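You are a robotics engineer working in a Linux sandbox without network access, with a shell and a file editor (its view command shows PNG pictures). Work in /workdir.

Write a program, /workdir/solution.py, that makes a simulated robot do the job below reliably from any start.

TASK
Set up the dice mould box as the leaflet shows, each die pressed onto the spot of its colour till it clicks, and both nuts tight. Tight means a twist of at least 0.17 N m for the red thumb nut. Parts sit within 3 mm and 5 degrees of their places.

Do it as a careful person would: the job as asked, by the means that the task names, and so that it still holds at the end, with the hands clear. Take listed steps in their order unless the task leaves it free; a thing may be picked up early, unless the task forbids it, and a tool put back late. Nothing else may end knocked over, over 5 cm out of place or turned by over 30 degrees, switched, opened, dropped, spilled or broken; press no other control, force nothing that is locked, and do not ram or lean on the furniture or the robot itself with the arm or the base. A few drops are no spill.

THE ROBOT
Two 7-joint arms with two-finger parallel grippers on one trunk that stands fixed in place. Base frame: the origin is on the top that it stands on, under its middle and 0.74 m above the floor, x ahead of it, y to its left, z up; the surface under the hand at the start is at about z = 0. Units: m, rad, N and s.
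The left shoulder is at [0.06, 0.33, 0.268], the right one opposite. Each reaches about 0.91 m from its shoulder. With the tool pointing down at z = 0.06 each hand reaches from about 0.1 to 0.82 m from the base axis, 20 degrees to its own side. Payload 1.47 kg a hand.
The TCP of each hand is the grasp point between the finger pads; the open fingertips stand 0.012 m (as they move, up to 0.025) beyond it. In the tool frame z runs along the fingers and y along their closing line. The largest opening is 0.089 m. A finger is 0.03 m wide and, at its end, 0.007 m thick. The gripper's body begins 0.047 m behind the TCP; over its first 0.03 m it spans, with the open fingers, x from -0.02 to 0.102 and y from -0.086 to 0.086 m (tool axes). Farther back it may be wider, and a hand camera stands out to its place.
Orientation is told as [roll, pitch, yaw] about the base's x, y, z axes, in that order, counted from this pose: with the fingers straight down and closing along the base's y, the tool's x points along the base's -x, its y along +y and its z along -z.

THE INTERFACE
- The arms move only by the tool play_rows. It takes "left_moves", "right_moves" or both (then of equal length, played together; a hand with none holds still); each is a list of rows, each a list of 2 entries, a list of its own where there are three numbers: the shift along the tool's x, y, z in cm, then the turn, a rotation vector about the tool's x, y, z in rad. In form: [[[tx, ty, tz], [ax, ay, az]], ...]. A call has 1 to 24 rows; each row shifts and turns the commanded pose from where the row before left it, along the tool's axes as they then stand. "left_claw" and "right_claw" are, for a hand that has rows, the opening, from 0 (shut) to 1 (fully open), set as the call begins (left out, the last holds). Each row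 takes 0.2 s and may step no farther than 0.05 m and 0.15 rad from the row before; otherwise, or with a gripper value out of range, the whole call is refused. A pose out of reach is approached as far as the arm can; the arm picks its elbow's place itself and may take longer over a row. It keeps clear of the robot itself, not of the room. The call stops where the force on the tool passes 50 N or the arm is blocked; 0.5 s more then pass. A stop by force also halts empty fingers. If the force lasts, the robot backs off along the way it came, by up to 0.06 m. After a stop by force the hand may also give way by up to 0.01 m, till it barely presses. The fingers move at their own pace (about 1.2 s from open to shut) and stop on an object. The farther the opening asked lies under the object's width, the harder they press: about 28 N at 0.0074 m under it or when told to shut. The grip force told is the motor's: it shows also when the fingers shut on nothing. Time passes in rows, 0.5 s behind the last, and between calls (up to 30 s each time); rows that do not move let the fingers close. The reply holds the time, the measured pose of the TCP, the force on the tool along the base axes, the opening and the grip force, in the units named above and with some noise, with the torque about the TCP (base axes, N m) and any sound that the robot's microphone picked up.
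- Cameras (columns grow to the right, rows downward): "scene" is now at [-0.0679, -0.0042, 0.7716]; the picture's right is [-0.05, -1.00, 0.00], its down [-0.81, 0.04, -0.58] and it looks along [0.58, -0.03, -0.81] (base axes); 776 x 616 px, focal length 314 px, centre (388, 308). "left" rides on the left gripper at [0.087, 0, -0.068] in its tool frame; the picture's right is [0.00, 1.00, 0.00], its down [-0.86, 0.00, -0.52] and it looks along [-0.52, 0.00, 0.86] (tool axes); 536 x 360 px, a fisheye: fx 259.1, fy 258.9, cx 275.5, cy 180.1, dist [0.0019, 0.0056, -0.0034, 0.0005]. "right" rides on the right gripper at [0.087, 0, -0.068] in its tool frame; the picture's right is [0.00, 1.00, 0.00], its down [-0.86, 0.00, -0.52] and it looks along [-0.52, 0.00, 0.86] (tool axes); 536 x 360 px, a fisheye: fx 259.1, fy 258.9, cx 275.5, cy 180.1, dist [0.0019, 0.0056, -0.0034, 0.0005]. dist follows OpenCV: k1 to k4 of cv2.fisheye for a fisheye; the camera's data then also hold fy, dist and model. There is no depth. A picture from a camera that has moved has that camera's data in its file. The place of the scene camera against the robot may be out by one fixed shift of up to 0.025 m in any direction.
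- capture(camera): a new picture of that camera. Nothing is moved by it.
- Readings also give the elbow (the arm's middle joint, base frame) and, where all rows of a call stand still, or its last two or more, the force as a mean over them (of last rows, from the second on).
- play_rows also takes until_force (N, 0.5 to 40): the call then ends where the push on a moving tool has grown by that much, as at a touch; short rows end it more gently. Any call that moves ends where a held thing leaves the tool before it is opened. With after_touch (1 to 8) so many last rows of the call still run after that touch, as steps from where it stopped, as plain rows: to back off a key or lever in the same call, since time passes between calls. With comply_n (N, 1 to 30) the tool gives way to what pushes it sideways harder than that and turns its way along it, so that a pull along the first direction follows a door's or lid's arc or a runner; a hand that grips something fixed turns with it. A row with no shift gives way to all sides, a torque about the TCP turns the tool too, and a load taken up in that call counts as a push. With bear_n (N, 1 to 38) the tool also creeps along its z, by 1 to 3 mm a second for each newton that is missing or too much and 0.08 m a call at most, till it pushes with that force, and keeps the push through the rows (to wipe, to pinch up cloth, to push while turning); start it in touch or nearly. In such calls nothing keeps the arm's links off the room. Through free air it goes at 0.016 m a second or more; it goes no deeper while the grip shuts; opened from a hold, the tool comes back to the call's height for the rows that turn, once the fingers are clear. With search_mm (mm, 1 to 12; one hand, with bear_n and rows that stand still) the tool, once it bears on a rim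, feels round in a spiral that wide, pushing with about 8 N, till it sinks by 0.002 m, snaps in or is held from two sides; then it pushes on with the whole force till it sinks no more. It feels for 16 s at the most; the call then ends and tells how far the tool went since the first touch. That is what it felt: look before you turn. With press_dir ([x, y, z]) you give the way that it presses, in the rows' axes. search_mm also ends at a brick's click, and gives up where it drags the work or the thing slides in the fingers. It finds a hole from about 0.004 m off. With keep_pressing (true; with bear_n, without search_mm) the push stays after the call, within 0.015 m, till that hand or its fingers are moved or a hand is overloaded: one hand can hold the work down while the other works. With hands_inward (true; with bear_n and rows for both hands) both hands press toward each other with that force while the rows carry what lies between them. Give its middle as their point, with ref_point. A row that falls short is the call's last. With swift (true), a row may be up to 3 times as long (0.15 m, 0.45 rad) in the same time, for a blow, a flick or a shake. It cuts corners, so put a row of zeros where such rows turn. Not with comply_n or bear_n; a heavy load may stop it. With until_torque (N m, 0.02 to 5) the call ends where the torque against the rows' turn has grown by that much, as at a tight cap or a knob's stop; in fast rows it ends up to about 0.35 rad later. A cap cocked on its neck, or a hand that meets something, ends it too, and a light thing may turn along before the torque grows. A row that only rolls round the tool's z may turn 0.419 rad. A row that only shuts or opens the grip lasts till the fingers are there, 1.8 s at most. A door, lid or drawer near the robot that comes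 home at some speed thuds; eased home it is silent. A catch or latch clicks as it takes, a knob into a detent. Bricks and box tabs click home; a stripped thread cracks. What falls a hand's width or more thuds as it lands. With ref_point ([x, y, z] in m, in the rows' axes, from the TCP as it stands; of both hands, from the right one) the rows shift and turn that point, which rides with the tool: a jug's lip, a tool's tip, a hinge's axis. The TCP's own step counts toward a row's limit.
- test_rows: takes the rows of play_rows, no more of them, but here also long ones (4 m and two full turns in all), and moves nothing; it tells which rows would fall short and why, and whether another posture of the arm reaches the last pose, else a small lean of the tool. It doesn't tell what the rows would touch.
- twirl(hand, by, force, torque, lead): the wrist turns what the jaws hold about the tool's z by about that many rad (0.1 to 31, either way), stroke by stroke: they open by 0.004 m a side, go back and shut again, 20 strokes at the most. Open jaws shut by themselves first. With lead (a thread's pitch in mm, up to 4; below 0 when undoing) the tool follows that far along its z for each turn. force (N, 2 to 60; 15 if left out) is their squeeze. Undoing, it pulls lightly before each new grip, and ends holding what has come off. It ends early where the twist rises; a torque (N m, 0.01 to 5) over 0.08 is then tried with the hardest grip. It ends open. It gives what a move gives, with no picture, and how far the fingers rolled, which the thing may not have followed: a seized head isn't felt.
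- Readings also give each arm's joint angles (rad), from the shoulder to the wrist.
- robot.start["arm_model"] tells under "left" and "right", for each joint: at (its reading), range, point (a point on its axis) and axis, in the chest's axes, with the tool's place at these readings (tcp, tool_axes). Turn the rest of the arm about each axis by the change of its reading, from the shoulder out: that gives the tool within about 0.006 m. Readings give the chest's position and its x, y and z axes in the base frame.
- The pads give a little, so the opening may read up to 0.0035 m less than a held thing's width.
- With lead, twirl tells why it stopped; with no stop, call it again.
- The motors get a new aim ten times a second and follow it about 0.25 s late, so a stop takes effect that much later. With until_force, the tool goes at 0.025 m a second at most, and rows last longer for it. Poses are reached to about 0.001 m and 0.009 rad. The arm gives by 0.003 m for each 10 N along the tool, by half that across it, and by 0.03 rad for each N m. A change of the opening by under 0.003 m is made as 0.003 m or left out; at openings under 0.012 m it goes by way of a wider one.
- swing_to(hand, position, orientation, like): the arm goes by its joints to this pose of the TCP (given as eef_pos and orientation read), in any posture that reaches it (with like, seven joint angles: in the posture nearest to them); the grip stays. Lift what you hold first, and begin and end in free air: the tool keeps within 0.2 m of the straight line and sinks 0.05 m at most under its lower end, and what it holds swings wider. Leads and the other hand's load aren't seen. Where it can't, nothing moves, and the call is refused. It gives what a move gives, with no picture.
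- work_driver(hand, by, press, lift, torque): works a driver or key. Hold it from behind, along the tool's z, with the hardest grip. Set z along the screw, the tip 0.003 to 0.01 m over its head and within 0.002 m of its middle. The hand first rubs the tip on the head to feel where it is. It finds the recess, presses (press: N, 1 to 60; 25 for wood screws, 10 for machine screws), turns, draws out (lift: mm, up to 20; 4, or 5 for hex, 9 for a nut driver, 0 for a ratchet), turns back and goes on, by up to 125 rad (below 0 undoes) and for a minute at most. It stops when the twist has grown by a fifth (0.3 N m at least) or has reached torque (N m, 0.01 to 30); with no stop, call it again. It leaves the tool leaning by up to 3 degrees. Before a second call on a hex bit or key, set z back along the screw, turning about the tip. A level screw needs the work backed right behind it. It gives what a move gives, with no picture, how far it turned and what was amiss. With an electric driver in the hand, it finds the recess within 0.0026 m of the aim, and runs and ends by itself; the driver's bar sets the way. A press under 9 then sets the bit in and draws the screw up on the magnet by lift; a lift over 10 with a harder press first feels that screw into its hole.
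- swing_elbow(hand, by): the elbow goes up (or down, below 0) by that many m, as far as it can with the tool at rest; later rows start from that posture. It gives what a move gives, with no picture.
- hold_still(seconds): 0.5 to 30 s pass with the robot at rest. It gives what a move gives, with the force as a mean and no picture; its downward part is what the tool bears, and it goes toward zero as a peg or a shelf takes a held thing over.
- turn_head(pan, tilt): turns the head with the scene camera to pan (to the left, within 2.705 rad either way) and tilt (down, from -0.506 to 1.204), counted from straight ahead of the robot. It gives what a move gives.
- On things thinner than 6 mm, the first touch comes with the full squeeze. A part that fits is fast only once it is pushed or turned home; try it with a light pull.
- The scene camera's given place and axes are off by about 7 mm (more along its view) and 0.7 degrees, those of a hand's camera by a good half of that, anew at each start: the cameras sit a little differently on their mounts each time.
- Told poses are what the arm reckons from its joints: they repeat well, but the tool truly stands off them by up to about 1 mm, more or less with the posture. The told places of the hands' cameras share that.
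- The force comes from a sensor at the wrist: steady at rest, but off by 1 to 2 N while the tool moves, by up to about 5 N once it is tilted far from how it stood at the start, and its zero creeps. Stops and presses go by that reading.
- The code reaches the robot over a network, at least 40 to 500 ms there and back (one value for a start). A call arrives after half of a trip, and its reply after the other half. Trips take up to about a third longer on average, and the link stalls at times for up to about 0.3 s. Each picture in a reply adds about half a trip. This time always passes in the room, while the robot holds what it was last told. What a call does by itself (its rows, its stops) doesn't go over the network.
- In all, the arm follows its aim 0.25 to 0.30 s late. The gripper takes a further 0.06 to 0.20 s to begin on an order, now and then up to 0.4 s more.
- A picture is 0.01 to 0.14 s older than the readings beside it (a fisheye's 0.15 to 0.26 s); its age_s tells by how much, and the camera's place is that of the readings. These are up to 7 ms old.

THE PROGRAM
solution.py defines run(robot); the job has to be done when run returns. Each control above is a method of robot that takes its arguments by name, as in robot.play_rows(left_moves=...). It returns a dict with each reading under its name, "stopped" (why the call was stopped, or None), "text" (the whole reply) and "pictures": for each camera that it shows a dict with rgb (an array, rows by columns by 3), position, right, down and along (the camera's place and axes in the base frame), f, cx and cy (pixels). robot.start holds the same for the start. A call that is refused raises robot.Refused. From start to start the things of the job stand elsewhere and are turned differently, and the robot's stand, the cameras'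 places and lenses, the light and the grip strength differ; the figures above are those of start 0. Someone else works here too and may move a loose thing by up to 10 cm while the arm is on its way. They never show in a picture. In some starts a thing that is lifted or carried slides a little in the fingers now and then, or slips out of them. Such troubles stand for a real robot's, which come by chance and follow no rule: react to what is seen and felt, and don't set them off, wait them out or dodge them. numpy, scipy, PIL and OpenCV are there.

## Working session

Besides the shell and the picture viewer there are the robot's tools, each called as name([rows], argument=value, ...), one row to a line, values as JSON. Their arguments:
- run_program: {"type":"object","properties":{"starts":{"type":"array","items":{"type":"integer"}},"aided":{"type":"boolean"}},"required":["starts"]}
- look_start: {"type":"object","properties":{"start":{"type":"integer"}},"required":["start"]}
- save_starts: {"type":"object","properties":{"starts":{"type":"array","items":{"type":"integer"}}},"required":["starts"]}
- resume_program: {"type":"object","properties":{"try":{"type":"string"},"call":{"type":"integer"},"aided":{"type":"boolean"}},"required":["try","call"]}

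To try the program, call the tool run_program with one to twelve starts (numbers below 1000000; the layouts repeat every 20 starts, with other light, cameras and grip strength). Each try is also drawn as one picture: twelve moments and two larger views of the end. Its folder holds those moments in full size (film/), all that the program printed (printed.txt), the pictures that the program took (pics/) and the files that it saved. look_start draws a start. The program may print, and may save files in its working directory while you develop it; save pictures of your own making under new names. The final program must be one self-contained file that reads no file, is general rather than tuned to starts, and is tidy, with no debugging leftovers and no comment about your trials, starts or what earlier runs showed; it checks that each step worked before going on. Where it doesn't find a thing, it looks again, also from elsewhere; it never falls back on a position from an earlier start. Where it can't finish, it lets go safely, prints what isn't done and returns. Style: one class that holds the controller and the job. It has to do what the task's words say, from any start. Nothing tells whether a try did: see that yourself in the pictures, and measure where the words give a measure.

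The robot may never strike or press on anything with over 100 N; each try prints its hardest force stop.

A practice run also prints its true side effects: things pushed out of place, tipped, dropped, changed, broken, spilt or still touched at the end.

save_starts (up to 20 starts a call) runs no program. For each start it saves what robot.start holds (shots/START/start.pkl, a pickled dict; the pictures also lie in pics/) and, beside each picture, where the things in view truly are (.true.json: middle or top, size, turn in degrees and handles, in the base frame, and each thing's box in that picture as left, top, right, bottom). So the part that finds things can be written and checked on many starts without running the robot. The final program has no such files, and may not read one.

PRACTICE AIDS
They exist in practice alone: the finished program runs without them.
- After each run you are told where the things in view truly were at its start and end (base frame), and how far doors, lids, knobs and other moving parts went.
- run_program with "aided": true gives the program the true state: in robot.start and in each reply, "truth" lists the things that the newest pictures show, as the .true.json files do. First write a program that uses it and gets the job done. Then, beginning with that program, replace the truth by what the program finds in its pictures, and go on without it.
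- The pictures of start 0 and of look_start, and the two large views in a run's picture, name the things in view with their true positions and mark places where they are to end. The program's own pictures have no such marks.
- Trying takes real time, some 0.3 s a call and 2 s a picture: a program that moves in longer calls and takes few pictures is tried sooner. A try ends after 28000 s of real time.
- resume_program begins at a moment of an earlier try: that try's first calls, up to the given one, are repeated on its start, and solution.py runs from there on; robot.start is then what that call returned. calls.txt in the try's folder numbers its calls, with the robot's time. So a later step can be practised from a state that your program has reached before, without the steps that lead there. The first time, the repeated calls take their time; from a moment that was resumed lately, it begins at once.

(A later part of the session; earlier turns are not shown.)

```bash
cd /workdir; cat dev/see.py
```

```text
    # ------------------------------------------------------------------ looking

    def look(self, hand):
        """A picture from a hand, balanced in colour, with the hand itself blanked out."""
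        arm = self.arms[hand]
        self.call("hold_still", seconds=0.5)
        data = self.robot.capture(camera=hand)["pictures"][hand]
        rgb = data["rgb"].astype(np.float32) / 255
        if arm.gain is None:
            hue, sat, val = np.moveaxis(cv2.cvtColor(rgb, cv2.COLOR_RGB2HSV), -1, 0)
            wood = rgb[(hue > 20) & (hue < 65) & (sat > 0.17) & (sat < 0.6) & (val > 0.3)]
            tint = np.median(wood / wood[:, 1:2], 0) if len(wood) > 3000 else WOOD
            arm.gain = np.clip(WOOD / tint, 0.9, 1.1).astype(np.float32)
        rgb *= arm.gain
        rows, columns = np.indices(rgb.shape[:2])
        clear = (np.hypot(columns - data["cx"], rows - data["cy"]) < 1.02 * data["f"]) & (rows < data["cy"] + 0.43 * data["f"])
        cam = self.mounted(Bag(
            hand=hand, rgb=rgb, hsv=cv2.cvtColor(rgb, cv2.COLOR_RGB2HSV), masks={}, dist=np.array(data["dist"]),
            told=pose(data["position"], np.array([data["right"], data["down"], data["along"]]).T),
            lens=np.array([data["f"], data["fy"]]), centre=np.array([data["cx"], data["cy"]]),
            tool=self.tool(hand), opening=self.width(hand), frame=np.pad(clear[4:-4, 4:-4], 4).astype(np.float32)))
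        return self.without_fingers(cam)

    def mounted(self, cam, eye=None):
        """The picture with its camera's mount corrected by a shift, a turn and a zoom."""
        eye = self.arms[cam.hand].eye if eye is None else eye
        return Bag(**{**vars(cam), "pose": cam.told @ pose(eye[:3], turn(eye[3:6])), "focal": cam.lens * (1 + eye[6]), "levels": {}})

    def without_fingers(self, cam):
        corners = np.vstack([box(*finger) for finger in gripper_boxes(cam.opening)[:4]])
        cam.clear = cam.frame
        margin = 1 if self.arms[cam.hand].eye.any() else 22
        return hiding(cam, [(Bag(cloud=corners, patches=np.arange(32).reshape(4, 8)), cam.tool)], margin)

    def look_from(self, hand, view, opening=0.0):
        self.travel(hand, view, opening)
        return self.look(hand)

    def find_leaflet(self, cams):
        """The leaflet is a leaning white sheet with teal pictures, with bare table before it."""
        sheet = grid((15, 60, 130, 200, 270), np.linspace(-195, 195, 9), (0,))[:, :2] @ SHEET * MM
        pictures = grid((30, 45, 60), np.linspace(-170, 170, 18), (0,))[:, :2] @ SHEET * MM
        before = grid((12,), np.linspace(-190, 190, 12), (0,)) * MM
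        beside = grid((15, 60), (-228, 228), (0,))[:, :2] @ SHEET * MM
        probes = [("white", 0.5, sheet), ("table", -1, sheet), ("teal", 1.5, pictures), ("table", 1, before), ("table", 0.4, beside)]
        found = find_pattern(lambda colour, z: evidence(cams, colour, z), probes, np.radians(np.arange(0, 360, 3)))[0]
        if found.score > 1.2:
            self.leaflet = fit(cams, [LEAFLET], found.pose, (6, 6, 0, 0, 0, 0.03), reaches=(12, 9, 6, 3)).pose

    def find_base(self, cams):
        """The base is told by its pattern of colours, of the spots or of the dice on them, on a white plate."""
        probes = [(seat.kind, 1 / 7, seat.pose[:3, 3] + ring(6 * MM, 0 if seat.filled is None else 26 * MM, 3))
                  for seat in self.seats if seat.kind in SPOTS]
        probes.append(("white", 0.3, grid((-110, 110), (-55, -25, 25, 55), (BASE_TOP,)) * MM))
        found = find_pattern(lambda colour, z: evidence(cams, colour, z), probes, np.radians(np.arange(0, 360, 4)))[0]
        self.base = found.pose if found.score > 0.6 else self.base

    def find_table(self, cams):
        """Maps how far the table reaches and how much bare room there is at each place on it."""
        cams = [hiding(cam, [(LEAFLET, self.leaflet)] * (self.leaflet is not None)) for cam in cams]
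        bare = np.min([evidence(cams, "table", z) for z in (0.0, 0.012)], 0) > 0.7
        self.free_table = cv2.distanceTransform(np.pad(bare[1:-1, 1:-1], 1).astype(np.uint8), cv2.DIST_L2, 5) * CELL
        places = np.argwhere(self.free_table > 0.015)[:, ::-1]
        self.table = cv2.dilate(paint(np.zeros(bare.shape, np.float32), places, [slice(None)] * (len(places) > 0)), np.ones((9, 9)))

    def find_rack(self, cams):
        """The rack is a white slab with the walls that are still needed in its slots."""
        cams = [hiding(cam, [(PLATE, self.base)] + [(LEAFLET, self.leaflet)] * (self.leaflet is not None)) for cam in cams]
        probes = [("white", 1, grid(np.linspace(-127, 127, 7), (-38, 0, 38), (14,)) * MM),
                  ("white", -0.4, grid(np.linspace(-120, 120, 7), (-54, 54), (14,)) * MM),
                  ("white", -0.2, grid((-143, 143), (-30, 0, 30), (14,)) * MM),
                  ("glass", -0.5, grid((28, 37), (-28, 28), (24, 42)) * MM)]
        for kind, slots in SLOTS.items():
            along = grid(np.linspace(-0.9, 0.9, 9) * PARTS[kind].shape.points[:, 0].max(), (0,), (24 * MM, 42 * MM))
            probes.append(("glass", 0.5 if self.needed(kind) else -0.3, np.vstack([carry(slot, along) for slot in slots])))
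        found = find_pattern(lambda colour, z: evidence(cams, colour, z) * self.table, probes, np.radians(np.arange(0, 360, 2)))[0]
        if found.score > 0.6:
            near = self.closest(cams, carry(found.pose, RACK.points))
            self.rack = fit(near, [RACK], found.pose, (4, 4, 0, 0, 0, 0.03), reaches=(9, 6, 3, 2)).pose

    def views_of(self, hand, point, wanted):
        """Reachable, clear camera poses at a point, for each wanted (yaw, height, offset, tilt)."""
        toward = (point - self.arms[hand].points[0]) * [1, 1, 0]
        points = self.obstacles()
        for yaw, height, offset, tilt in wanted:
            view = tool_down(point + UP * height, heading(toward) + np.pi + yaw) @ pose([*offset, 0], turn([*tilt, 0]))
            for short, higher in sorted(itertools.product(np.arange(0, 0.13, 0.02), np.arange(0, 0.1, 0.03)), key=sum):
                at = pose(UP * higher - unit(toward) * short) @ view
                if self.posture(hand, at) is not None and self.clearance(at, 0.03, points) > 0.02:
                    yield at
                    break

    def calibrate(self, hand, far):
        """Finds the camera's true mount, and the base, from near views of the spots and some far ones."""
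        wanted = [(0, 0.2, (0, 0), (0, 0)), (-0.8, 0.15, (-0.03, 0.03), (0.25, 0)), (-1.7, 0.13, (-0.02, -0.02), (0, 0)),
                  (0, 0.12, (-0.03, 0), (0, 0.25)), (0.8, 0.15, (-0.03, -0.03), (-0.25, 0)), (1.7, 0.13, (-0.02, 0.02), (0, 0))]
        near = [self.look_from(hand, view, 0.06) for view in self.views_of(hand, self.base[:3, 3], wanted)]
        spots, cams, views = list(SPOT_SHAPES.values()), [], []
        for cam in near + [cam for cam in far if cam.hand == hand]:
            shift = np.median([slide(cam, spot, self.base, 30)[1] for spot in spots], 0)
            found = fit([cam], spots, pose(shift) @ self.base, (8, 8, 8, 0.02, 0.02, 0.08), reaches=(9, 6, 4, 3, 2))
            if found.score > 0.5 and found.seen > 0.4:
                cams.append(cam)
                views.append(Bag(**{key: np.vstack([getattr(p, key) for p in found.pairs]) for key in ("place", "normal", "edge")}))
        if len(cams) < 4:
            raise RuntimeError("the spots of the base cannot be seen well")

        def base(x):
            return self.base @ flat_pose(x[7], x[8], x[9], x[10])

        def residual(x):
            sways = [pose(s[:3]) @ turned_about(cam.tool[:3, 3], turn(s[3:])) for cam, s in zip(cams, x[11:].reshape(-1, 6))]
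            return np.concatenate([misfit(self.mounted(cam, x[:7]), s @ base(x), v) for cam, v, s in zip(cams, views, sways)])

        spread = np.r_[[0.01] * 3, [0.02] * 3, 0.005, 0.03, 0.03, 0.1, 0.4 * MM, ([0.4 * MM] * 3 + [0.002] * 3) * len(cams)]
        x = np.zeros(len(spread))
        for scale in (20, 5, 1.5, 0.8):
            x = settle(residual, x, spread, scale)
        self.arms[hand].eye = x[:7]
        self.base = base(x * (np.arange(len(x)) != 10))
        return near

    def probes_of(self, rest):
        """Points in and round a resting part, to look for it in the maps."""
        skin = carry(rest.pose, rest.look.points)
        levels = np.arange(0.006, 0.07, 0.006)
        levels = levels[(levels > skin[:, 2].min()) & (levels < skin[:, 2].max())]
        levels = levels if len(levels) else [skin[:, 2].mean()]
        points = grid(*[np.arange(-n, n + 1) * 2 * MM for n in (abs(skin[:, :2]).max(0) / 2 / MM).astype(int) + 7], levels)
        local = np.c_[carry(inv(rest.pose), points) / MM, np.ones(len(points))]
        depth = np.min([(local @ faces.T).max(1) for faces in rest.look.faces], 0)
        inside, outside = points[depth < max(depth.min() + 0.1, -1.5)], points[(depth > 6) & (depth < 11)]
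        choose = np.random.default_rng(0).permutation
        ends = outside[abs(outside[:, 1]) <= abs(inside[:, 1]).max()]
        return [(rest.look.colour, weight, choose(some)[:40]) for weight, some in ((1, inside), (-0.6, outside), (-0.4, ends))]

    def fit_resting(self, cams, kind, rests, near, yaws, reach, count):
        """The best fit of a part that rests near a place; so many ways of lying are tried with either end ahead."""
        tries = []
        for rest, yaw in itertools.product(rests, yaws):
            spot = near @ flat_pose(0, 0, yaw)
            slid = [slide(cam, rest.look, spot @ rest.pose, reach) for cam in cams]
            tries.append(Bag(score=sum(score for score, _ in slid), rest=rest, yaw=yaw,
                             spot=pose(np.median([shift for _, shift in slid], 0)) @ spot))
        tries.sort(key=lambda t: -t.score)
        fits = []
        for sign in (1, -1):
            for t in [t for t in tries if sign * np.cos(t.yaw - tries[0].yaw) > 0][:count]:
                axes = pose(carry(t.spot @ t.rest.pose, PARTS[kind].middle), t.spot[:3, :3])
                found = fit(cams, [t.rest.look], t.spot @ t.rest.pose, t.rest.spread, axes, (5, 3, 2, 2))
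                fits.append(Bag(kind=kind, pose=found.pose, score=found.score, rests=rests, views=[]))
        return max(fits, key=lambda f: f.score)

    @staticmethod
    def closest(cams, points, count=3):
        """The pictures that show some points best."""
        def worth(cam):
            return sample(cam.clear, project(cam, points)).mean() ** 2 / norm(points.mean(0) - cam.pose[:3, 3])
        return sorted(cams, key=worth, reverse=True)[:count]

    def needed(self, kind):
        return sum(seat.kind == kind and seat.filled is None for seat in self.seats)

    def candidates(self, kind, rests, level):
        """Places where a part may rest in a certain way. Upright walls stand in the rack; all else is clear of it."""
        if kind in SLOTS and rests is PARTS[kind].rests[0]:
            return [Bag(score=0.6, pose=self.rack @ slot) for slot in SLOTS[kind] if self.rack is not None]
        slabs = [(inv(at), shape.points[:, :2].max(0) - 6 * MM) for shape, at in ((PLATE, self.base), (RACK, self.rack)) if at is not None]
        peaks = find_pattern(level, self.probes_of(rests[0]), rests[0].yaws, self.needed(kind) + 2)
        return [peak for peak in peaks if peak.score > 0.15 and all(
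            (abs(carry(into @ peak.pose @ rests[0].pose, PARTS[kind].shape.cloud)[:, :2]) < half).all(1).mean() < 0.15 for into, half in slabs)]

    def take_stock(self, cams):
        """Finds the loose parts in some pictures."""
        fixed = [(LEAFLET, self.leaflet)] * (self.leaflet is not None)
        fixed += self.seated() + [(shape, self.base) for shape in SPOT_SHAPES.values()]
        views, self.loose = [hiding(cam, fixed, 3) for cam in cams], []
        for kind, part in PARTS.items():
            maps, found, mine = {}, [], []

            def level(colour, z):
                return maps[z] if z in maps else maps.setdefault(z, evidence(views, colour, z) * self.table)

            for rests in part.rests if self.needed(kind) else ():
                for peak in self.candidates(kind, rests, level):
                    near = self.closest(views, carry(peak.pose @ rests[0].pose, rests[0].look.points))
                    thing = self.fit_resting(near, kind, rests, peak.pose, (0, np.pi)[:1 + (len(rests) > 1)], 2, 3)
                    found.append(Bag(**vars(thing), peak=peak.score))
            for thing in sorted(found, key=lambda t: -t.score - 0.5 * t.peak):
                cloud = carry(thing.pose, part.shape.cloud)
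                bounds = np.c_[part.shape.points.min(0), part.shape.points.max(0)].reshape(1, 6)
                wanted = len(mine) < self.needed(kind) + (thing.score > 0.4 and kind not in SLOTS)
                if wanted and all(box_gap(bounds, carry(inv(t.pose), cloud)) > 0 for t in mine):
                    mine.append(thing)
            self.loose += mine
            views = [hiding(cam, [(part.shape, t.pose) for t in mine if t.score > 0.3], 1) for cam in views]

    def tour(self, stations):
        """Pictures of the table from both hands."""
        cams = []
        for hand in HANDS:
            self.park(OTHER[hand])
            for view in (self.station(hand, *station) for station in stations):
                if self.posture(hand, view) is not None:
                    cams.append(self.look_from(hand, view))
            self.park(hand)
        return cams

    def fit_base(self, cams, spread):
        """The base's pose by what shows of it; None if it is not seen where it was thought to be."""
        frame = next(seat for seat in self.seats if seat.kind == "frame")
        covers = self.seated(frame) + [(PARTS[arm.load.kind].shape, self.tool(hand) @ arm.load.hold)
                                       for hand, arm in self.arms.items() if arm.load]
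        if frame.filled is None:
            marks, at = [PLATE] + [spot for colour, spot in SPOT_SHAPES.items() if self.needed(colour)], np.eye(4)
        else:
            marks, at, covers = [PARTS["frame"].shape], frame.filled, [c for c in covers if c[0].colour == "red"]
        found = fit([hiding(cam, covers) for cam in cams], marks, self.base @ at, spread, reaches=(9, 6, 3, 2))
        return found.pose @ inv(at) if found.score > 0.3 else None

    def refit_base(self, cams, spread=2.0):
        found = self.fit_base(cams, (spread, spread, 0, 0, 0, spread / 100))
        self.base = self.base if found is None else found
        return found is not None

    def check_posts(self, cams):
        """Frees the seats of posts whose tops no longer show there."""
        for seat in self.seats:
            if seat.kind == "post" and seat.filled is not None and self.needed("frame"):
                top = carry(self.base @ seat.pose, grid((-4, 0, 4), (-4, 0, 4), (54,)) * MM)
                views = [(cam, project(cam, top)) for cam in self.closest(cams, top, 7)]
                dark = [sample(colour_mask(cam, "dark"), at).mean() for cam, at in views if sample(cam.clear, at).min() > 0.99]
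                if sum(share < 0.5 for share in dark) > 1:
                    seat.filled = None

    def fit_anyhow(self, cams, kind, place):
        """The best fit of a part in any pose near a place; lying on the table or on the base comes first."""
        part = PARTS[kind]
        resting_poses = [self.fit_resting(cams, kind, rests, flat_pose(*place[:2], 0, floor * MM), rests[0].yaws[::2], 14, 2).pose
                         for rests in part.rests for floor in (0, BASE_TOP)]
        fits = []
        for guesses, shift, tilt, worth in ((resting_poses, 1.5, 0.08, 1.15), (guess_anyhow(cams, part.shape, place), 3, 0.2, 1)):
            for guess in guesses:
                found = fit(cams, [part.shape], guess, (3, 3, shift, tilt, tilt, 0.2), pose(carry(guess, part.middle)), (6, 4, 3, 2))
                fits.append(Bag(**vars(found), worth=worth * found.agree * found.score))
        return max(fits, key=lambda found: found.worth)

    def hunt(self, kind, cams):
        """Looks closely for a part that lies askew or on top of something; tells whether it found one."""
        part = PARTS[kind]
        shape, blur = part.shape, min(norm(part.shape.points - part.middle).max() / 3, 0.015) / CELL
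        views = [self.alone(hiding(cam, [(LEAFLET, self.leaflet)] * (self.leaflet is not None)), kind) for cam in cams]
        levels = np.arange(0.006, 0.08, 0.012)
        maps = np.array([cv2.GaussianBlur(evidence(views, shape.colour, z), (0, 0), blur) for z in levels])
        maps *= self.table
        for _ in range(3):
            k, i, j = np.unravel_index(maps.argmax(), maps.shape)
            place = np.array([MAP_X[i], MAP_Y[j], levels[k]])
            if maps[k, i, j] < 0.1:
                break
            maps[:, max(i - 8, 0):i + 9, max(j - 8, 0):j + 9] = 0
            hand = min(HANDS, key=lambda hand: abs(norm(place[:2] - self.arms[hand].points[0, :2]) - 0.4))
            wanted = [(yaw, 0.14, (0.02, side), (0, 0)) for yaw, side in ((0, 0), (-1.7, 0.03), (1.7, -0.03))]
            near = [self.look_from(hand, view, 0.06) for view in self.views_of(hand, place, wanted)]
            self.park(hand)
            near = [self.unsure_behind(cam, kind) for cam in near + self.closest(cams, place[None], 4 - len(near))]
            found = self.fit_anyhow(near, kind, place)
            if found.score > 0.3:
                self.loose.append(Bag(kind=kind, pose=found.pose, score=found.score, rests=None, views=near))
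                return True
        return False

    def survey(self, kind, cams=None, wary=False):
        """Finds the base and the loose parts afresh. Parts of a kind that do not show are hunted and looked
        for from elsewhere; wary: what seems to lie flat on the table is not trusted either."""
        cams = cams or self.tour(STATIONS)
        for stations in (MORE_STATIONS, None):
            if not self.refit_base(self.closest(cams, carry(self.base, PLATE.points)), 4):
                self.find_base(cams)
                self.refit_base(self.closest(cams, carry(self.base, PLATE.points)), 6)
            self.check_posts(cams)
            self.find_table(cams)
            self.find_rack(cams)
            self.take_stock(cams)
            kind = "post" if self.needed("post") and "wall" in kind else kind
            ranked = sorted(self.things(kind), key=lambda thing: thing.score)
            self.loose = [thing for thing in self.loose if thing.kind != kind] + ranked[wary:]
            if len(self.things(kind)) >= self.needed(kind) or self.hunt(kind, cams):
                break
            self.loose += ranked[:wary]
            if stations is None or self.things(kind):
                break
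            cams = cams + self.tour(stations)

    def things(self, kind):
        return [thing for thing in self.loose if thing.kind == kind and thing.score > 0.2]

    def alone(self, cam, kind, thing=None):
        """The picture without the things that might be taken for a part of a kind."""
        colour = PARTS[kind].shape.colour
        alike = (colour, "teal", "green", "blue") if colour == "glass" else (colour, "glass") if colour == "teal" else (colour,)
        known = [(PARTS[t.kind].shape, t.pose) for t in self.loose if t is not thing and t.score > 0.2]
        known += self.seated() + [(spot, self.base) for spot in SPOT_SHAPES.values()]
        return hiding(cam, [(shape, at) for shape, at in known if shape.colour in alike])

    def unsure_behind(self, cam, kind, thing=None):
        """The picture without all known things, but for where the colour of a part shows before them."""
        others = [(PARTS[t.kind].shape, t.pose) for t in self.loose if t is not thing and t.score > 0.2] + self.seated()
        cam = self.alone(cam, kind, thing)
        return Bag(**{**vars(cam), "clear": np.maximum(hiding(cam, others, 1).clear, cam.clear * colour_mask(cam, PARTS[kind].shape.colour))})

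    def inspect(self, hand, thing):
        """Finds a loose part's pose anew from close by."""
        part = PARTS[thing.kind]
        cams, middle = thing.views + [self.alone(self.look(hand), thing.kind, thing)], carry(thing.pose, part.middle)
        if thing.rests:
            found = self.fit_resting(cams, thing.kind, thing.rests, pose(middle * [1, 1, 0]), thing.rests[0].yaws, 12, 4 + len(thing.rests))
        else:
            found = fit(cams, [part.shape], thing.pose, (2, 2, 2, 0.1, 0.1, 0.1), pose(middle))
        thing.pose, thing.score = found.pose, found.score
        if thing.score < (0.35 if thing.rests else 0.25):
            raise RuntimeError(f"the {thing.kind} part is not where it was")

    def side_view(self, hand):
        """A picture of a hand's load over the base, taken from the side by the other hand, in a list; or none."""
        other, load, tool = OTHER[hand], self.arms[hand].load, self.tool(hand)
        middle, points = carry(tool @ load.hold, PARTS[load.kind].middle), self.obstacles()
        best = Bag(cost=9)
        for bearing, distance, yaw in itertools.product(np.arange(24) * np.pi / 12, (0.24, 0.3, 0.38), (-0.9, -0.45, 0, 0.45, 0.9)):
            ray = turn(UP * bearing) @ [0.82, 0, 0.57]
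            rot = turn(UP * bearing) @ turn(LEFT * 0.45) @ turn(UP * (np.pi + yaw)) @ DOWN
            view = pose(middle + distance * ray - rot @ CAMERA, rot)
            cost = 8 * (0.82 - abs(ray @ tool[:3, 1])) + 8 * distance + 0.7 * abs(yaw)
            if cost < best.cost and self.posture(other, view) is not None:
                gap = self.arm_gap(other, self.posture(other, view))
                cost += self.strain(other, view, 0.06, points, 25 * MM) + 100 * max(0.2 - gap, 0)
                best = Bag(cost=cost, view=view) if cost < best.cost and gap > 0.16 else best
        if best.cost == 9:
            return []
        cam = self.look_from(other, best.view, 0.06)
        self.park(other)
        corners = np.vstack([box(*piece) for piece in gripper_boxes(self.width(hand))[:-1]])
        cam = hiding(cam, [(Bag(cloud=corners, patches=np.arange(len(corners)).reshape(-1, 8)), tool)])
        seen = self.fit_base([cam], (1.5, 1.5, 1.5, 0.003, 0.003, 0.003))
        return [cam if seen is None else Bag(**{**vars(cam), "pose": self.base @ inv(seen) @ cam.pose})]

    def refit_load(self, hand, cams):
        """Finds how a part sits in the fingers; tells whether that is sure. One picture cannot show how a small part slid."""
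        load, tool = self.arms[hand].load, self.tool(hand)
        if self.width(hand) < 0.6 * load.width:
            self.arms[hand].load = None
            raise RuntimeError(f"the {load.kind} part has slipped out")
        across, tilt, pitch = (0.7, 0.04, 0.04) if load.kind in SPOTS else (0.2, 0.004, 0.01)
        cams, axes = [self.alone(cam, load.kind) for cam in cams], tool @ pose(UP * 0.017)

        def fitted(x, z, pitch, reaches, drop=0.0):
            return fit(cams, [PARTS[load.kind].shape], raised(tool @ load.hold, -drop), (x, across, z, tilt, pitch, tilt), axes, reaches)

        depth_shows = cams[1:] or load.kind == "frame"
        found = fitted(1.5, 1.5 if depth_shows else 0.1, pitch, (6, 3, 2))
        if not depth_shows and (found.score < 0.3 or abs(found.x[0]) > 2.2 * MM):
            return False
        if depth_shows:
            slid = max((fitted(4, 5, 0.2, (12, 8, 5, 3, 2), drop) for drop in (0, 8 * MM)), key=lambda slid: slid.score)
            found = slid if slid.score > found.score + 0.08 else found
        if found.score > 0.2:
            load.hold = inv(tool) @ found.pose
        return found.score > 0.2
```

```bash
cd /workdir; sed -n 1,260p dev/job.py
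```

```text
    # ------------------------------------------------------------------ choosing

    @staticmethod
    def grasps(thing):
        """Ways to take a part: a grip that is ready for its seat if it stands upright, and pinches from above."""
        part = PARTS[thing.kind]
        at = max((thing.pose @ flip for flip in part.flips), key=lambda at: at[2, 2])
        upright, pinches, ways = bool(at[2, 2] > 0.8), part.pinches, []
        if upright:
            ways = [Bag(kind=thing.kind, tool=at @ grip, hold=inv(grip), width=part.width, ready=True, upright=True,
                        cost=40 * (1 + grip[2, 2])) for grip in part.grips]
            pinches = [(carry(grip, UP * (finger_tip(part.width) - 8 * MM)), grip[:3, 1], part.width, 4) for grip in part.grips]
        floor, rot = carry(at, part.shape.points)[:, 2].min(), at[:3, :3]
        for (point, across, width, cost), sign, lean in itertools.product(pinches, (1, -1)[:2 - upright], (0.3, -0.3, 0)[:3 - upright]):
            line = sign * (rot @ across if across is not None else unit(np.cross(rot[:, 2], UP + 0.01 * rot[:, 0])))
            if abs(line[2]) < 0.6:
                along = turn(line * lean) @ unit(line * line[2] - UP)
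                tool = pose(carry(at, point), np.c_[np.cross(line, along), line, along])
                tips = carry(tool, grid((-15 * MM, 15 * MM), (-width / 2 - 0.012, width / 2 + 0.012), (0,)))
                depth = min(8 * MM, (tips[:, 2].min() - floor - MM) / -along[2])
                tool = backed(tool, finger_tip(width) - depth)
                behind = carry(inv(tool) @ at, part.middle)[0] < -2 * MM
                if depth > min(0.15 * width, carry(at, point)[2] - floor - 1.5 * MM):
                    ways.append(Bag(kind=thing.kind, tool=tool, hold=inv(tool) @ at, width=width, ready=False,
                                    upright=upright, cost=cost + 2 * abs(lean) + 0.8 * behind))
        return ways

    @staticmethod
    def rough_grasps(thing):
        """Ways to take a small part anyhow, only to bring it to a better place."""
        part, ways = PARTS[thing.kind], []
        cloud, middle = carry(thing.pose, part.shape.cloud), carry(thing.pose, part.middle)
        floor = cloud[:, 2].min()
        for yaw, lean in itertools.product(np.arange(16) * np.pi / 8, (0, 0.35, -0.35, 0.65, -0.65)):
            tool = pose(middle, turn(UP * yaw) @ turn(LEFT * lean) @ DOWN) @ pose(-AHEAD * 14 * MM * lean)
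            local = carry(inv(tool), cloud)
            sides = local[abs(local[:, 0]) < 15 * MM, 1]
            width, lowest = np.ptp(sides), tool[2, 3] - 15 * MM * abs(np.sin(lean))
            depth = min(5 * MM, (lowest - floor - MM) / np.cos(lean))
            tool = tool @ pose([0, sides.min() + width / 2, depth - finger_tip(width)])
            if width < 0.05 and depth > 0:
                ways.append(Bag(kind=thing.kind, tool=tool, hold=inv(tool) @ thing.pose, width=width, ready=False,
                                upright=True, cost=4 + abs(lean) + 100 * width))
        return ways

    def seating(self, hand, seat, hold, points):
        """The easiest of a part's like poses in its seat for a hand that holds it so."""
        part = PARTS[seat.kind]
        costs = [self.strain(hand, self.base @ seat.pose @ spin @ inv(hold), part.width + 6 * MM, points) for spin in part.spins]
        return Bag(cost=min(costs), goal=seat.pose @ part.spins[np.argmin(costs)])

    def choose(self, seat, things, hands):
        """The easiest way for one of some hands to fetch one of some parts for a seat."""
        grips, everything, ways = PARTS[seat.kind].grips, self.obstacles(), []
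        reach = {(hand, k): min(self.seating(hand, seat, inv(grip), everything).cost, 8)
                 for hand in HANDS for k, grip in enumerate(grips if seat.kind == "frame" else grips[:1])}
        things = [thing for thing in things if not thing.rests] or things
        for grasps in (self.grasps, self.rough_grasps)[:1 + (norm(PARTS[seat.kind].shape.points).max() < 0.06)]:
            for thing in things if min((way.cost for way in ways), default=np.inf) > 13 else ():
                points = self.obstacles(thing)
                for (k, way), hand, play in itertools.product(enumerate(grasps(thing)), hands, (16, 8)):
                    onward = reach.get((hand, k), reach[hand, 0]) if way.ready else 3 + reach[OTHER[hand], 0]
                    shift, angle = apart(self.tool(hand), way.tool)
                    cost = way.cost + onward + 0.5 * (play < 16) + shift + 0.25 * angle + 2 * max(0.4 - thing.score, 0)
                    cost += self.strain(hand, way.tool, way.width + play * MM, points)
                    cost += sum(2.5 + 2 * (apart(tool, way.tool)[1] < 0.2) for tool in self.misses if apart(tool, way.tool)[0] < 0.015)
                    ways.append(Bag(**{**vars(way), "cost": cost}, thing=thing, hand=hand, opening=way.width + play * MM))
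        best = Bag(cost=35)
        for way in sorted(ways, key=lambda way: way.cost):
            if way.cost < best.cost and not way.upright and not self.second_grips(way)[1]:
                way.cost += 5
            best = way if way.cost < best.cost else best
        if best.cost == 35:
            raise RuntimeError(f"no {seat.kind} part is in reach")
        return best

    def room_at(self, x, y):
        """How far the table is bare round a point."""
        return self.free_table[abs(MAP_X - x).argmin(), abs(MAP_Y - y).argmin()]

    def second_grips(self, load):
        """The end of a held part that is the freer, and the grips on it that clear the hand, each with a cost."""
        part = PARTS[load.kind]
        cloud = np.vstack([self.hand_cloud(load.width + extra) for extra in (0, 12 * MM)])
        gaps = np.array([[box_gap(gripper_boxes(part.width + 12 * MM), carry(inv(load.hold @ flip @ grip), cloud))
                          for grip in part.grips] for flip in part.flips])
        flip, gaps = part.flips[gaps.max(1).argmax()], gaps[gaps.max(1).argmax()]
        return flip, [(grip, 1.5 * max(1 - gap / (4 * MM), 0) + 10 * (1 + grip[2, 2])) for grip, gap in zip(part.grips, gaps) if gap > 0.3 * MM]

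    def plan_meeting(self, giver):
        """Where a hand offers its load, and the other's grip on it; None if the hands would clash."""
        taker, load = OTHER[giver], self.arms[giver].load
        part, points = PARTS[load.kind], self.obstacles()
        flip, grips = self.second_grips(load)
        if not grips:
            return None
        facing = (load.hold @ flip @ part.grips[0])[:3, 2]
        across = unit(UP - facing)
        side = unit(np.cross(UP + facing - 0.05 * AHEAD, across))
        here, middle = self.tool(giver)[:3, 3], carry(load.hold, part.middle)
        places = [(norm(here[:2] - (x, y)) + 25 * max(0.07 - self.room_at(x, y), 0), x, y)
                  for x in np.arange(0.24, 0.66, 0.05) for y in np.arange(-0.45, 0.46, 0.05)]
        options = sorted((cost + 9 * z + 0.6 * abs(yaw) + 0.7 * abs(roll), x, y, z, yaw, roll) for cost, x, y in places
                         for z in (0.045, 0.075, 0.11, 0.17) for yaw in (0, 0.4, -0.4, 0.8, -0.8) for roll in (0, 0.4, -0.4, 1.57, -1.57))
        best, tried = Bag(cost=9), 0
        for cost, x, y, z, yaw, roll in options:
            if cost > best.cost - 0.9 or tried > (200 if best.cost < 9 else 3000):
                break
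            rot = (turn(UP * (yaw - SIDE[giver] * np.pi / 2)) @ turn(AHEAD * (np.pi + roll))
                   @ np.array([across, side, np.cross(across, side)]))
            offer = pose((x, y, z) - rot @ middle, rot)
            second = offer @ load.hold @ flip
            if all(norm(tool[:3, 3] - 0.3 * tool[:3, 2] - self.arms[hand].points[0]) < 0.72
                   for hand, tool in ((giver, offer), (taker, second @ grips[0][0]))):
                tried += 1
                cost += self.strain(giver, offer, load.width + 12 * MM, points, 20 * MM, load)
                for grip, squeeze in grips if cost < best.cost else ():
                    total = cost + squeeze + self.strain(taker, second @ grip, part.width + 12 * MM, points, 20 * MM)
                    if total < best.cost:
                        best = Bag(cost=total, offer=offer, flip=flip, grip=grip)
        return best if best.cost < 9 else None

    # ------------------------------------------------------------------ handling

    def approach(self, hand, tool):
        """Brings the open fingers round a part, and gives up if they meet anything on the way."""
        if self.move(hand, tool, 4 * MM, until_force=5):
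            if apart(self.tool(hand), tool)[0] > 7 * MM:
                self.move(hand, backed(self.arms[hand].aim, 0.03))
                raise RuntimeError("the fingers met something")
            self.sink(hand, tool, 3)
            self.move(hand, backed(self.arms[hand].aim, MM))

    def sink(self, hand, target, force, step=1.5 * MM):
        """Goes slowly towards a pose till a touch; tells whether there was one."""
        start = self.arms[hand].aim
        count = int(apart(start, target)[0] / step) + 1
        poses = [pose(point, target[:3, :3]) for point in np.linspace(start[:3, 3], target[:3, 3], count + 1)[1:]]
        return self.play(hand, poses, until_force=force)

    def take(self, hand, way):
        """Shuts the fingers on a part and notes how it sits in them."""
        opening = self.arms[hand].opening
        self.grip(hand, 0)
        if not 0.6 * min(way.width, 0.02 if way.upright else 1) < self.width(hand) < way.width + 3.5 * MM:
            self.let_go(hand, opening)
            raise RuntimeError(f"the fingers did not get the {way.kind} part")
        off = inv(self.tool(hand)) @ way.tool
        hold = pose(off[:3, 3] * [1, 0, 1], turn(turn_vec(off[:3, :3]) * LEFT)) @ way.hold
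        self.arms[hand].load = Bag(kind=way.kind, hold=hold, width=self.width(hand), ready=way.ready,
                                   upright=way.upright, taken=way.tool)

    def let_go(self, hand, opening, back=0.05):
        self.arms[hand].load = None
        self.grip(hand, opening)
        self.move(hand, backed(self.arms[hand].aim, back), 0.02)

    def fetch(self, seat):
        """Picks up a part for a seat; gives the hand that holds it. A grasp that fails is avoided later."""
        way = self.choose(seat, self.things(seat.kind), HANDS)
        hand, thing = way.hand, way.thing
        self.park(OTHER[hand])
        try:
            if "wall" in thing.kind and way.upright and not thing.views:
                sides = [backed(way.tool, 0.06) @ pose(LEFT * side) for side in (0.07, -0.07)]
                side = min(sides, key=lambda view: self.strain(hand, view, way.opening, self.obstacles(), 20 * MM))
                thing.views = [self.alone(self.look_from(hand, side, way.opening), thing.kind, thing)]
            for _ in range(3):
                view = backed(way.tool, 0.05)
                self.travel(hand, view, way.opening)
                self.inspect(hand, thing)
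                way = self.choose(seat, [thing], [hand])
                shift, angle = apart(view, backed(way.tool, 0.05))
                if shift < 10 * MM and angle < 0.4:
                    break
            self.move(hand, backed(way.tool, 0.04), opening=way.opening)
            self.approach(hand, way.tool)
            self.take(hand, way)
        except RuntimeError:
            self.misses.append(way.tool)
            seat.misses += 1
            raise
        self.loose = [other for other in self.loose if other is not thing]
        return hand

    def hand_over(self, giver, meeting):
        """Passes a part to the other hand, which takes it ready for its seat."""
        taker, load = OTHER[giver], self.arms[giver].load
        part = PARTS[load.kind]

        def target():
            return self.tool(giver) @ load.hold @ meeting.flip @ meeting.grip

        self.travel(giver, meeting.offer)
        cams = [self.look(giver)]
        self.refit_load(giver, cams)
        self.travel(taker, backed(target(), 0.06), part.width + 12 * MM)
        self.move(taker, backed(target(), 0.035))
        if not self.refit_load(giver, cams + [self.look(taker)]):
            raise RuntimeError(f"the {load.kind} part sits askew in the fingers")
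        self.move(taker, backed(target(), 0.025))
        self.trim(taker, backed(target(), 0.025))
        self.approach(taker, self.arms[taker].aim @ pose(UP * 0.025))
        self.take(taker, Bag(kind=load.kind, tool=target(), hold=inv(meeting.grip), width=part.width, ready=True, upright=True))
        self.let_go(giver, load.width + 12 * MM)
        self.park(giver)

    def set_down(self, hand):
        """Puts a load on the bare table where both hands reach it; an upright wall or a nut on its rim is tipped over."""
        load = self.arms[hand].load
        part, points = PARTS[load.kind], self.obstacles()
        rot = load.hold[:3, :3].T if load.ready else load.taken[:3, :3]
        tipped = "wall" in load.kind if load.upright else load.kind == "nut"
        if tipped:
            rot = DOWN @ turn(AHEAD * 0.6 if load.upright else LEFT * 1.05 * np.sign(load.hold[0, 2]))
        held = carry(pose(rot=rot) @ load.hold, part.shape.points)
        fingers = carry(pose(rot=rot), self.hand_cloud(load.width))
        middle = (held.min(0) + held.max(0)) / 2
        over = pose([-middle[0], -middle[1], -min(held[:, 2].min(), fingers[:, 2].min())], rot)
        room = norm((held - middle)[:, :2]).max() + 0.05
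        spots = sorted((30 * max(room - self.room_at(x, y), 0) + norm(self.tool(hand)[:2, 3] - (x, y))
                        + sum(12 * max(abs(norm(arm.points[0, :2] - (x, y)) - 0.47) - 0.13, 0) for arm in self.arms.values())
                        + 12 * max(0.28 - x, 0), x, y)
                       for x in np.arange(0.1, 0.75, 0.025) for y in np.arange(-0.5, 0.5, 0.025) if self.room_at(x, y) > room - 0.04)
        options = [(cost, flat_pose(x, y, yaw)) for cost, x, y in spots[:40] for yaw in np.arange(8) * np.pi / 4]
        costs = [cost + self.strain(hand, spot @ over, load.width + 12 * MM, points, 15 * MM)
                 + 100 * max(0.03 - box_gap(np.c_[held.min(0), held.max(0)].reshape(1, 6) , carry(inv(spot @ pose(over[:3, 3])), points)), 0)
                 for cost, spot in options]
        if min(costs, default=np.inf) == np.inf:
            raise RuntimeError("there is no room to set a part down")
        spot = options[np.argmin(costs)][1]
        self.travel(hand, raised(spot @ over, 0.02))
        self.sink(hand, raised(spot @ over, -3 * MM), 2.5)
        at = self.tool(hand) @ load.hold
        self.let_go(hand, load.width + 12 * MM)
        if tipped:
            return self.survey(load.kind)
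        rests = min(part.rests, key=lambda rests: min(abs(rests[0].pose[2, 2] - (at @ flip)[2, 2]) for flip in part.flips))
        self.loose.append(Bag(kind=load.kind, pose=at, score=1, rests=rests, views=[]))

    def press(self, hand, most):
        """Pushes straight down, step by step, till a click or the most force; the arm's give is allowed for."""
        arm, clicks, zero, start = self.arms[hand], self.clicks, self.force(hand), self.tool(hand)
        tool, points, axes = self.forward(hand, self.joints(hand))
        jac = np.c_[np.cross(axes, tool[:3, 3] - points), axes]
        give = JOINT_GIVE * jac[:, 2] @ jac + np.r_[TOOL_GIVE * UP, 0, 0, 0]
        for _ in range(10):
            push = self.force(hand) - zero
            if self.clicks > clicks or push[2] > most - 2 or self.tool(hand)[2, 3] < start[2, 3] - 6 * MM:
                break
            step = -min(7, most - push[2]) * give + np.r_[1.5 * TOOL_GIVE * push[:2], 0, 0, 0, 0]
            if self.play(hand, [pose(arm.aim[:3, 3] + step[:3], turn(step[3:]) @ arm.aim[:3, :3])] * 2, expect="blocked"):
                break
        self.move(hand, pose(self.tool(hand)[:3, 3], start[:3, :3]), 6 * MM)

    def feel_top(self, hand, top, above, opening=0.0):
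        """Touches a seated part's top with the fingertips; gives how far it stands above where it should."""
        tool = tool_down(top + UP * finger_tip(opening), heading(self.tool(hand)[:3, 1]) - np.pi / 2)
        self.move(hand, raised(tool, above + 0.012), opening=opening)
        self.grip(hand, opening)
```

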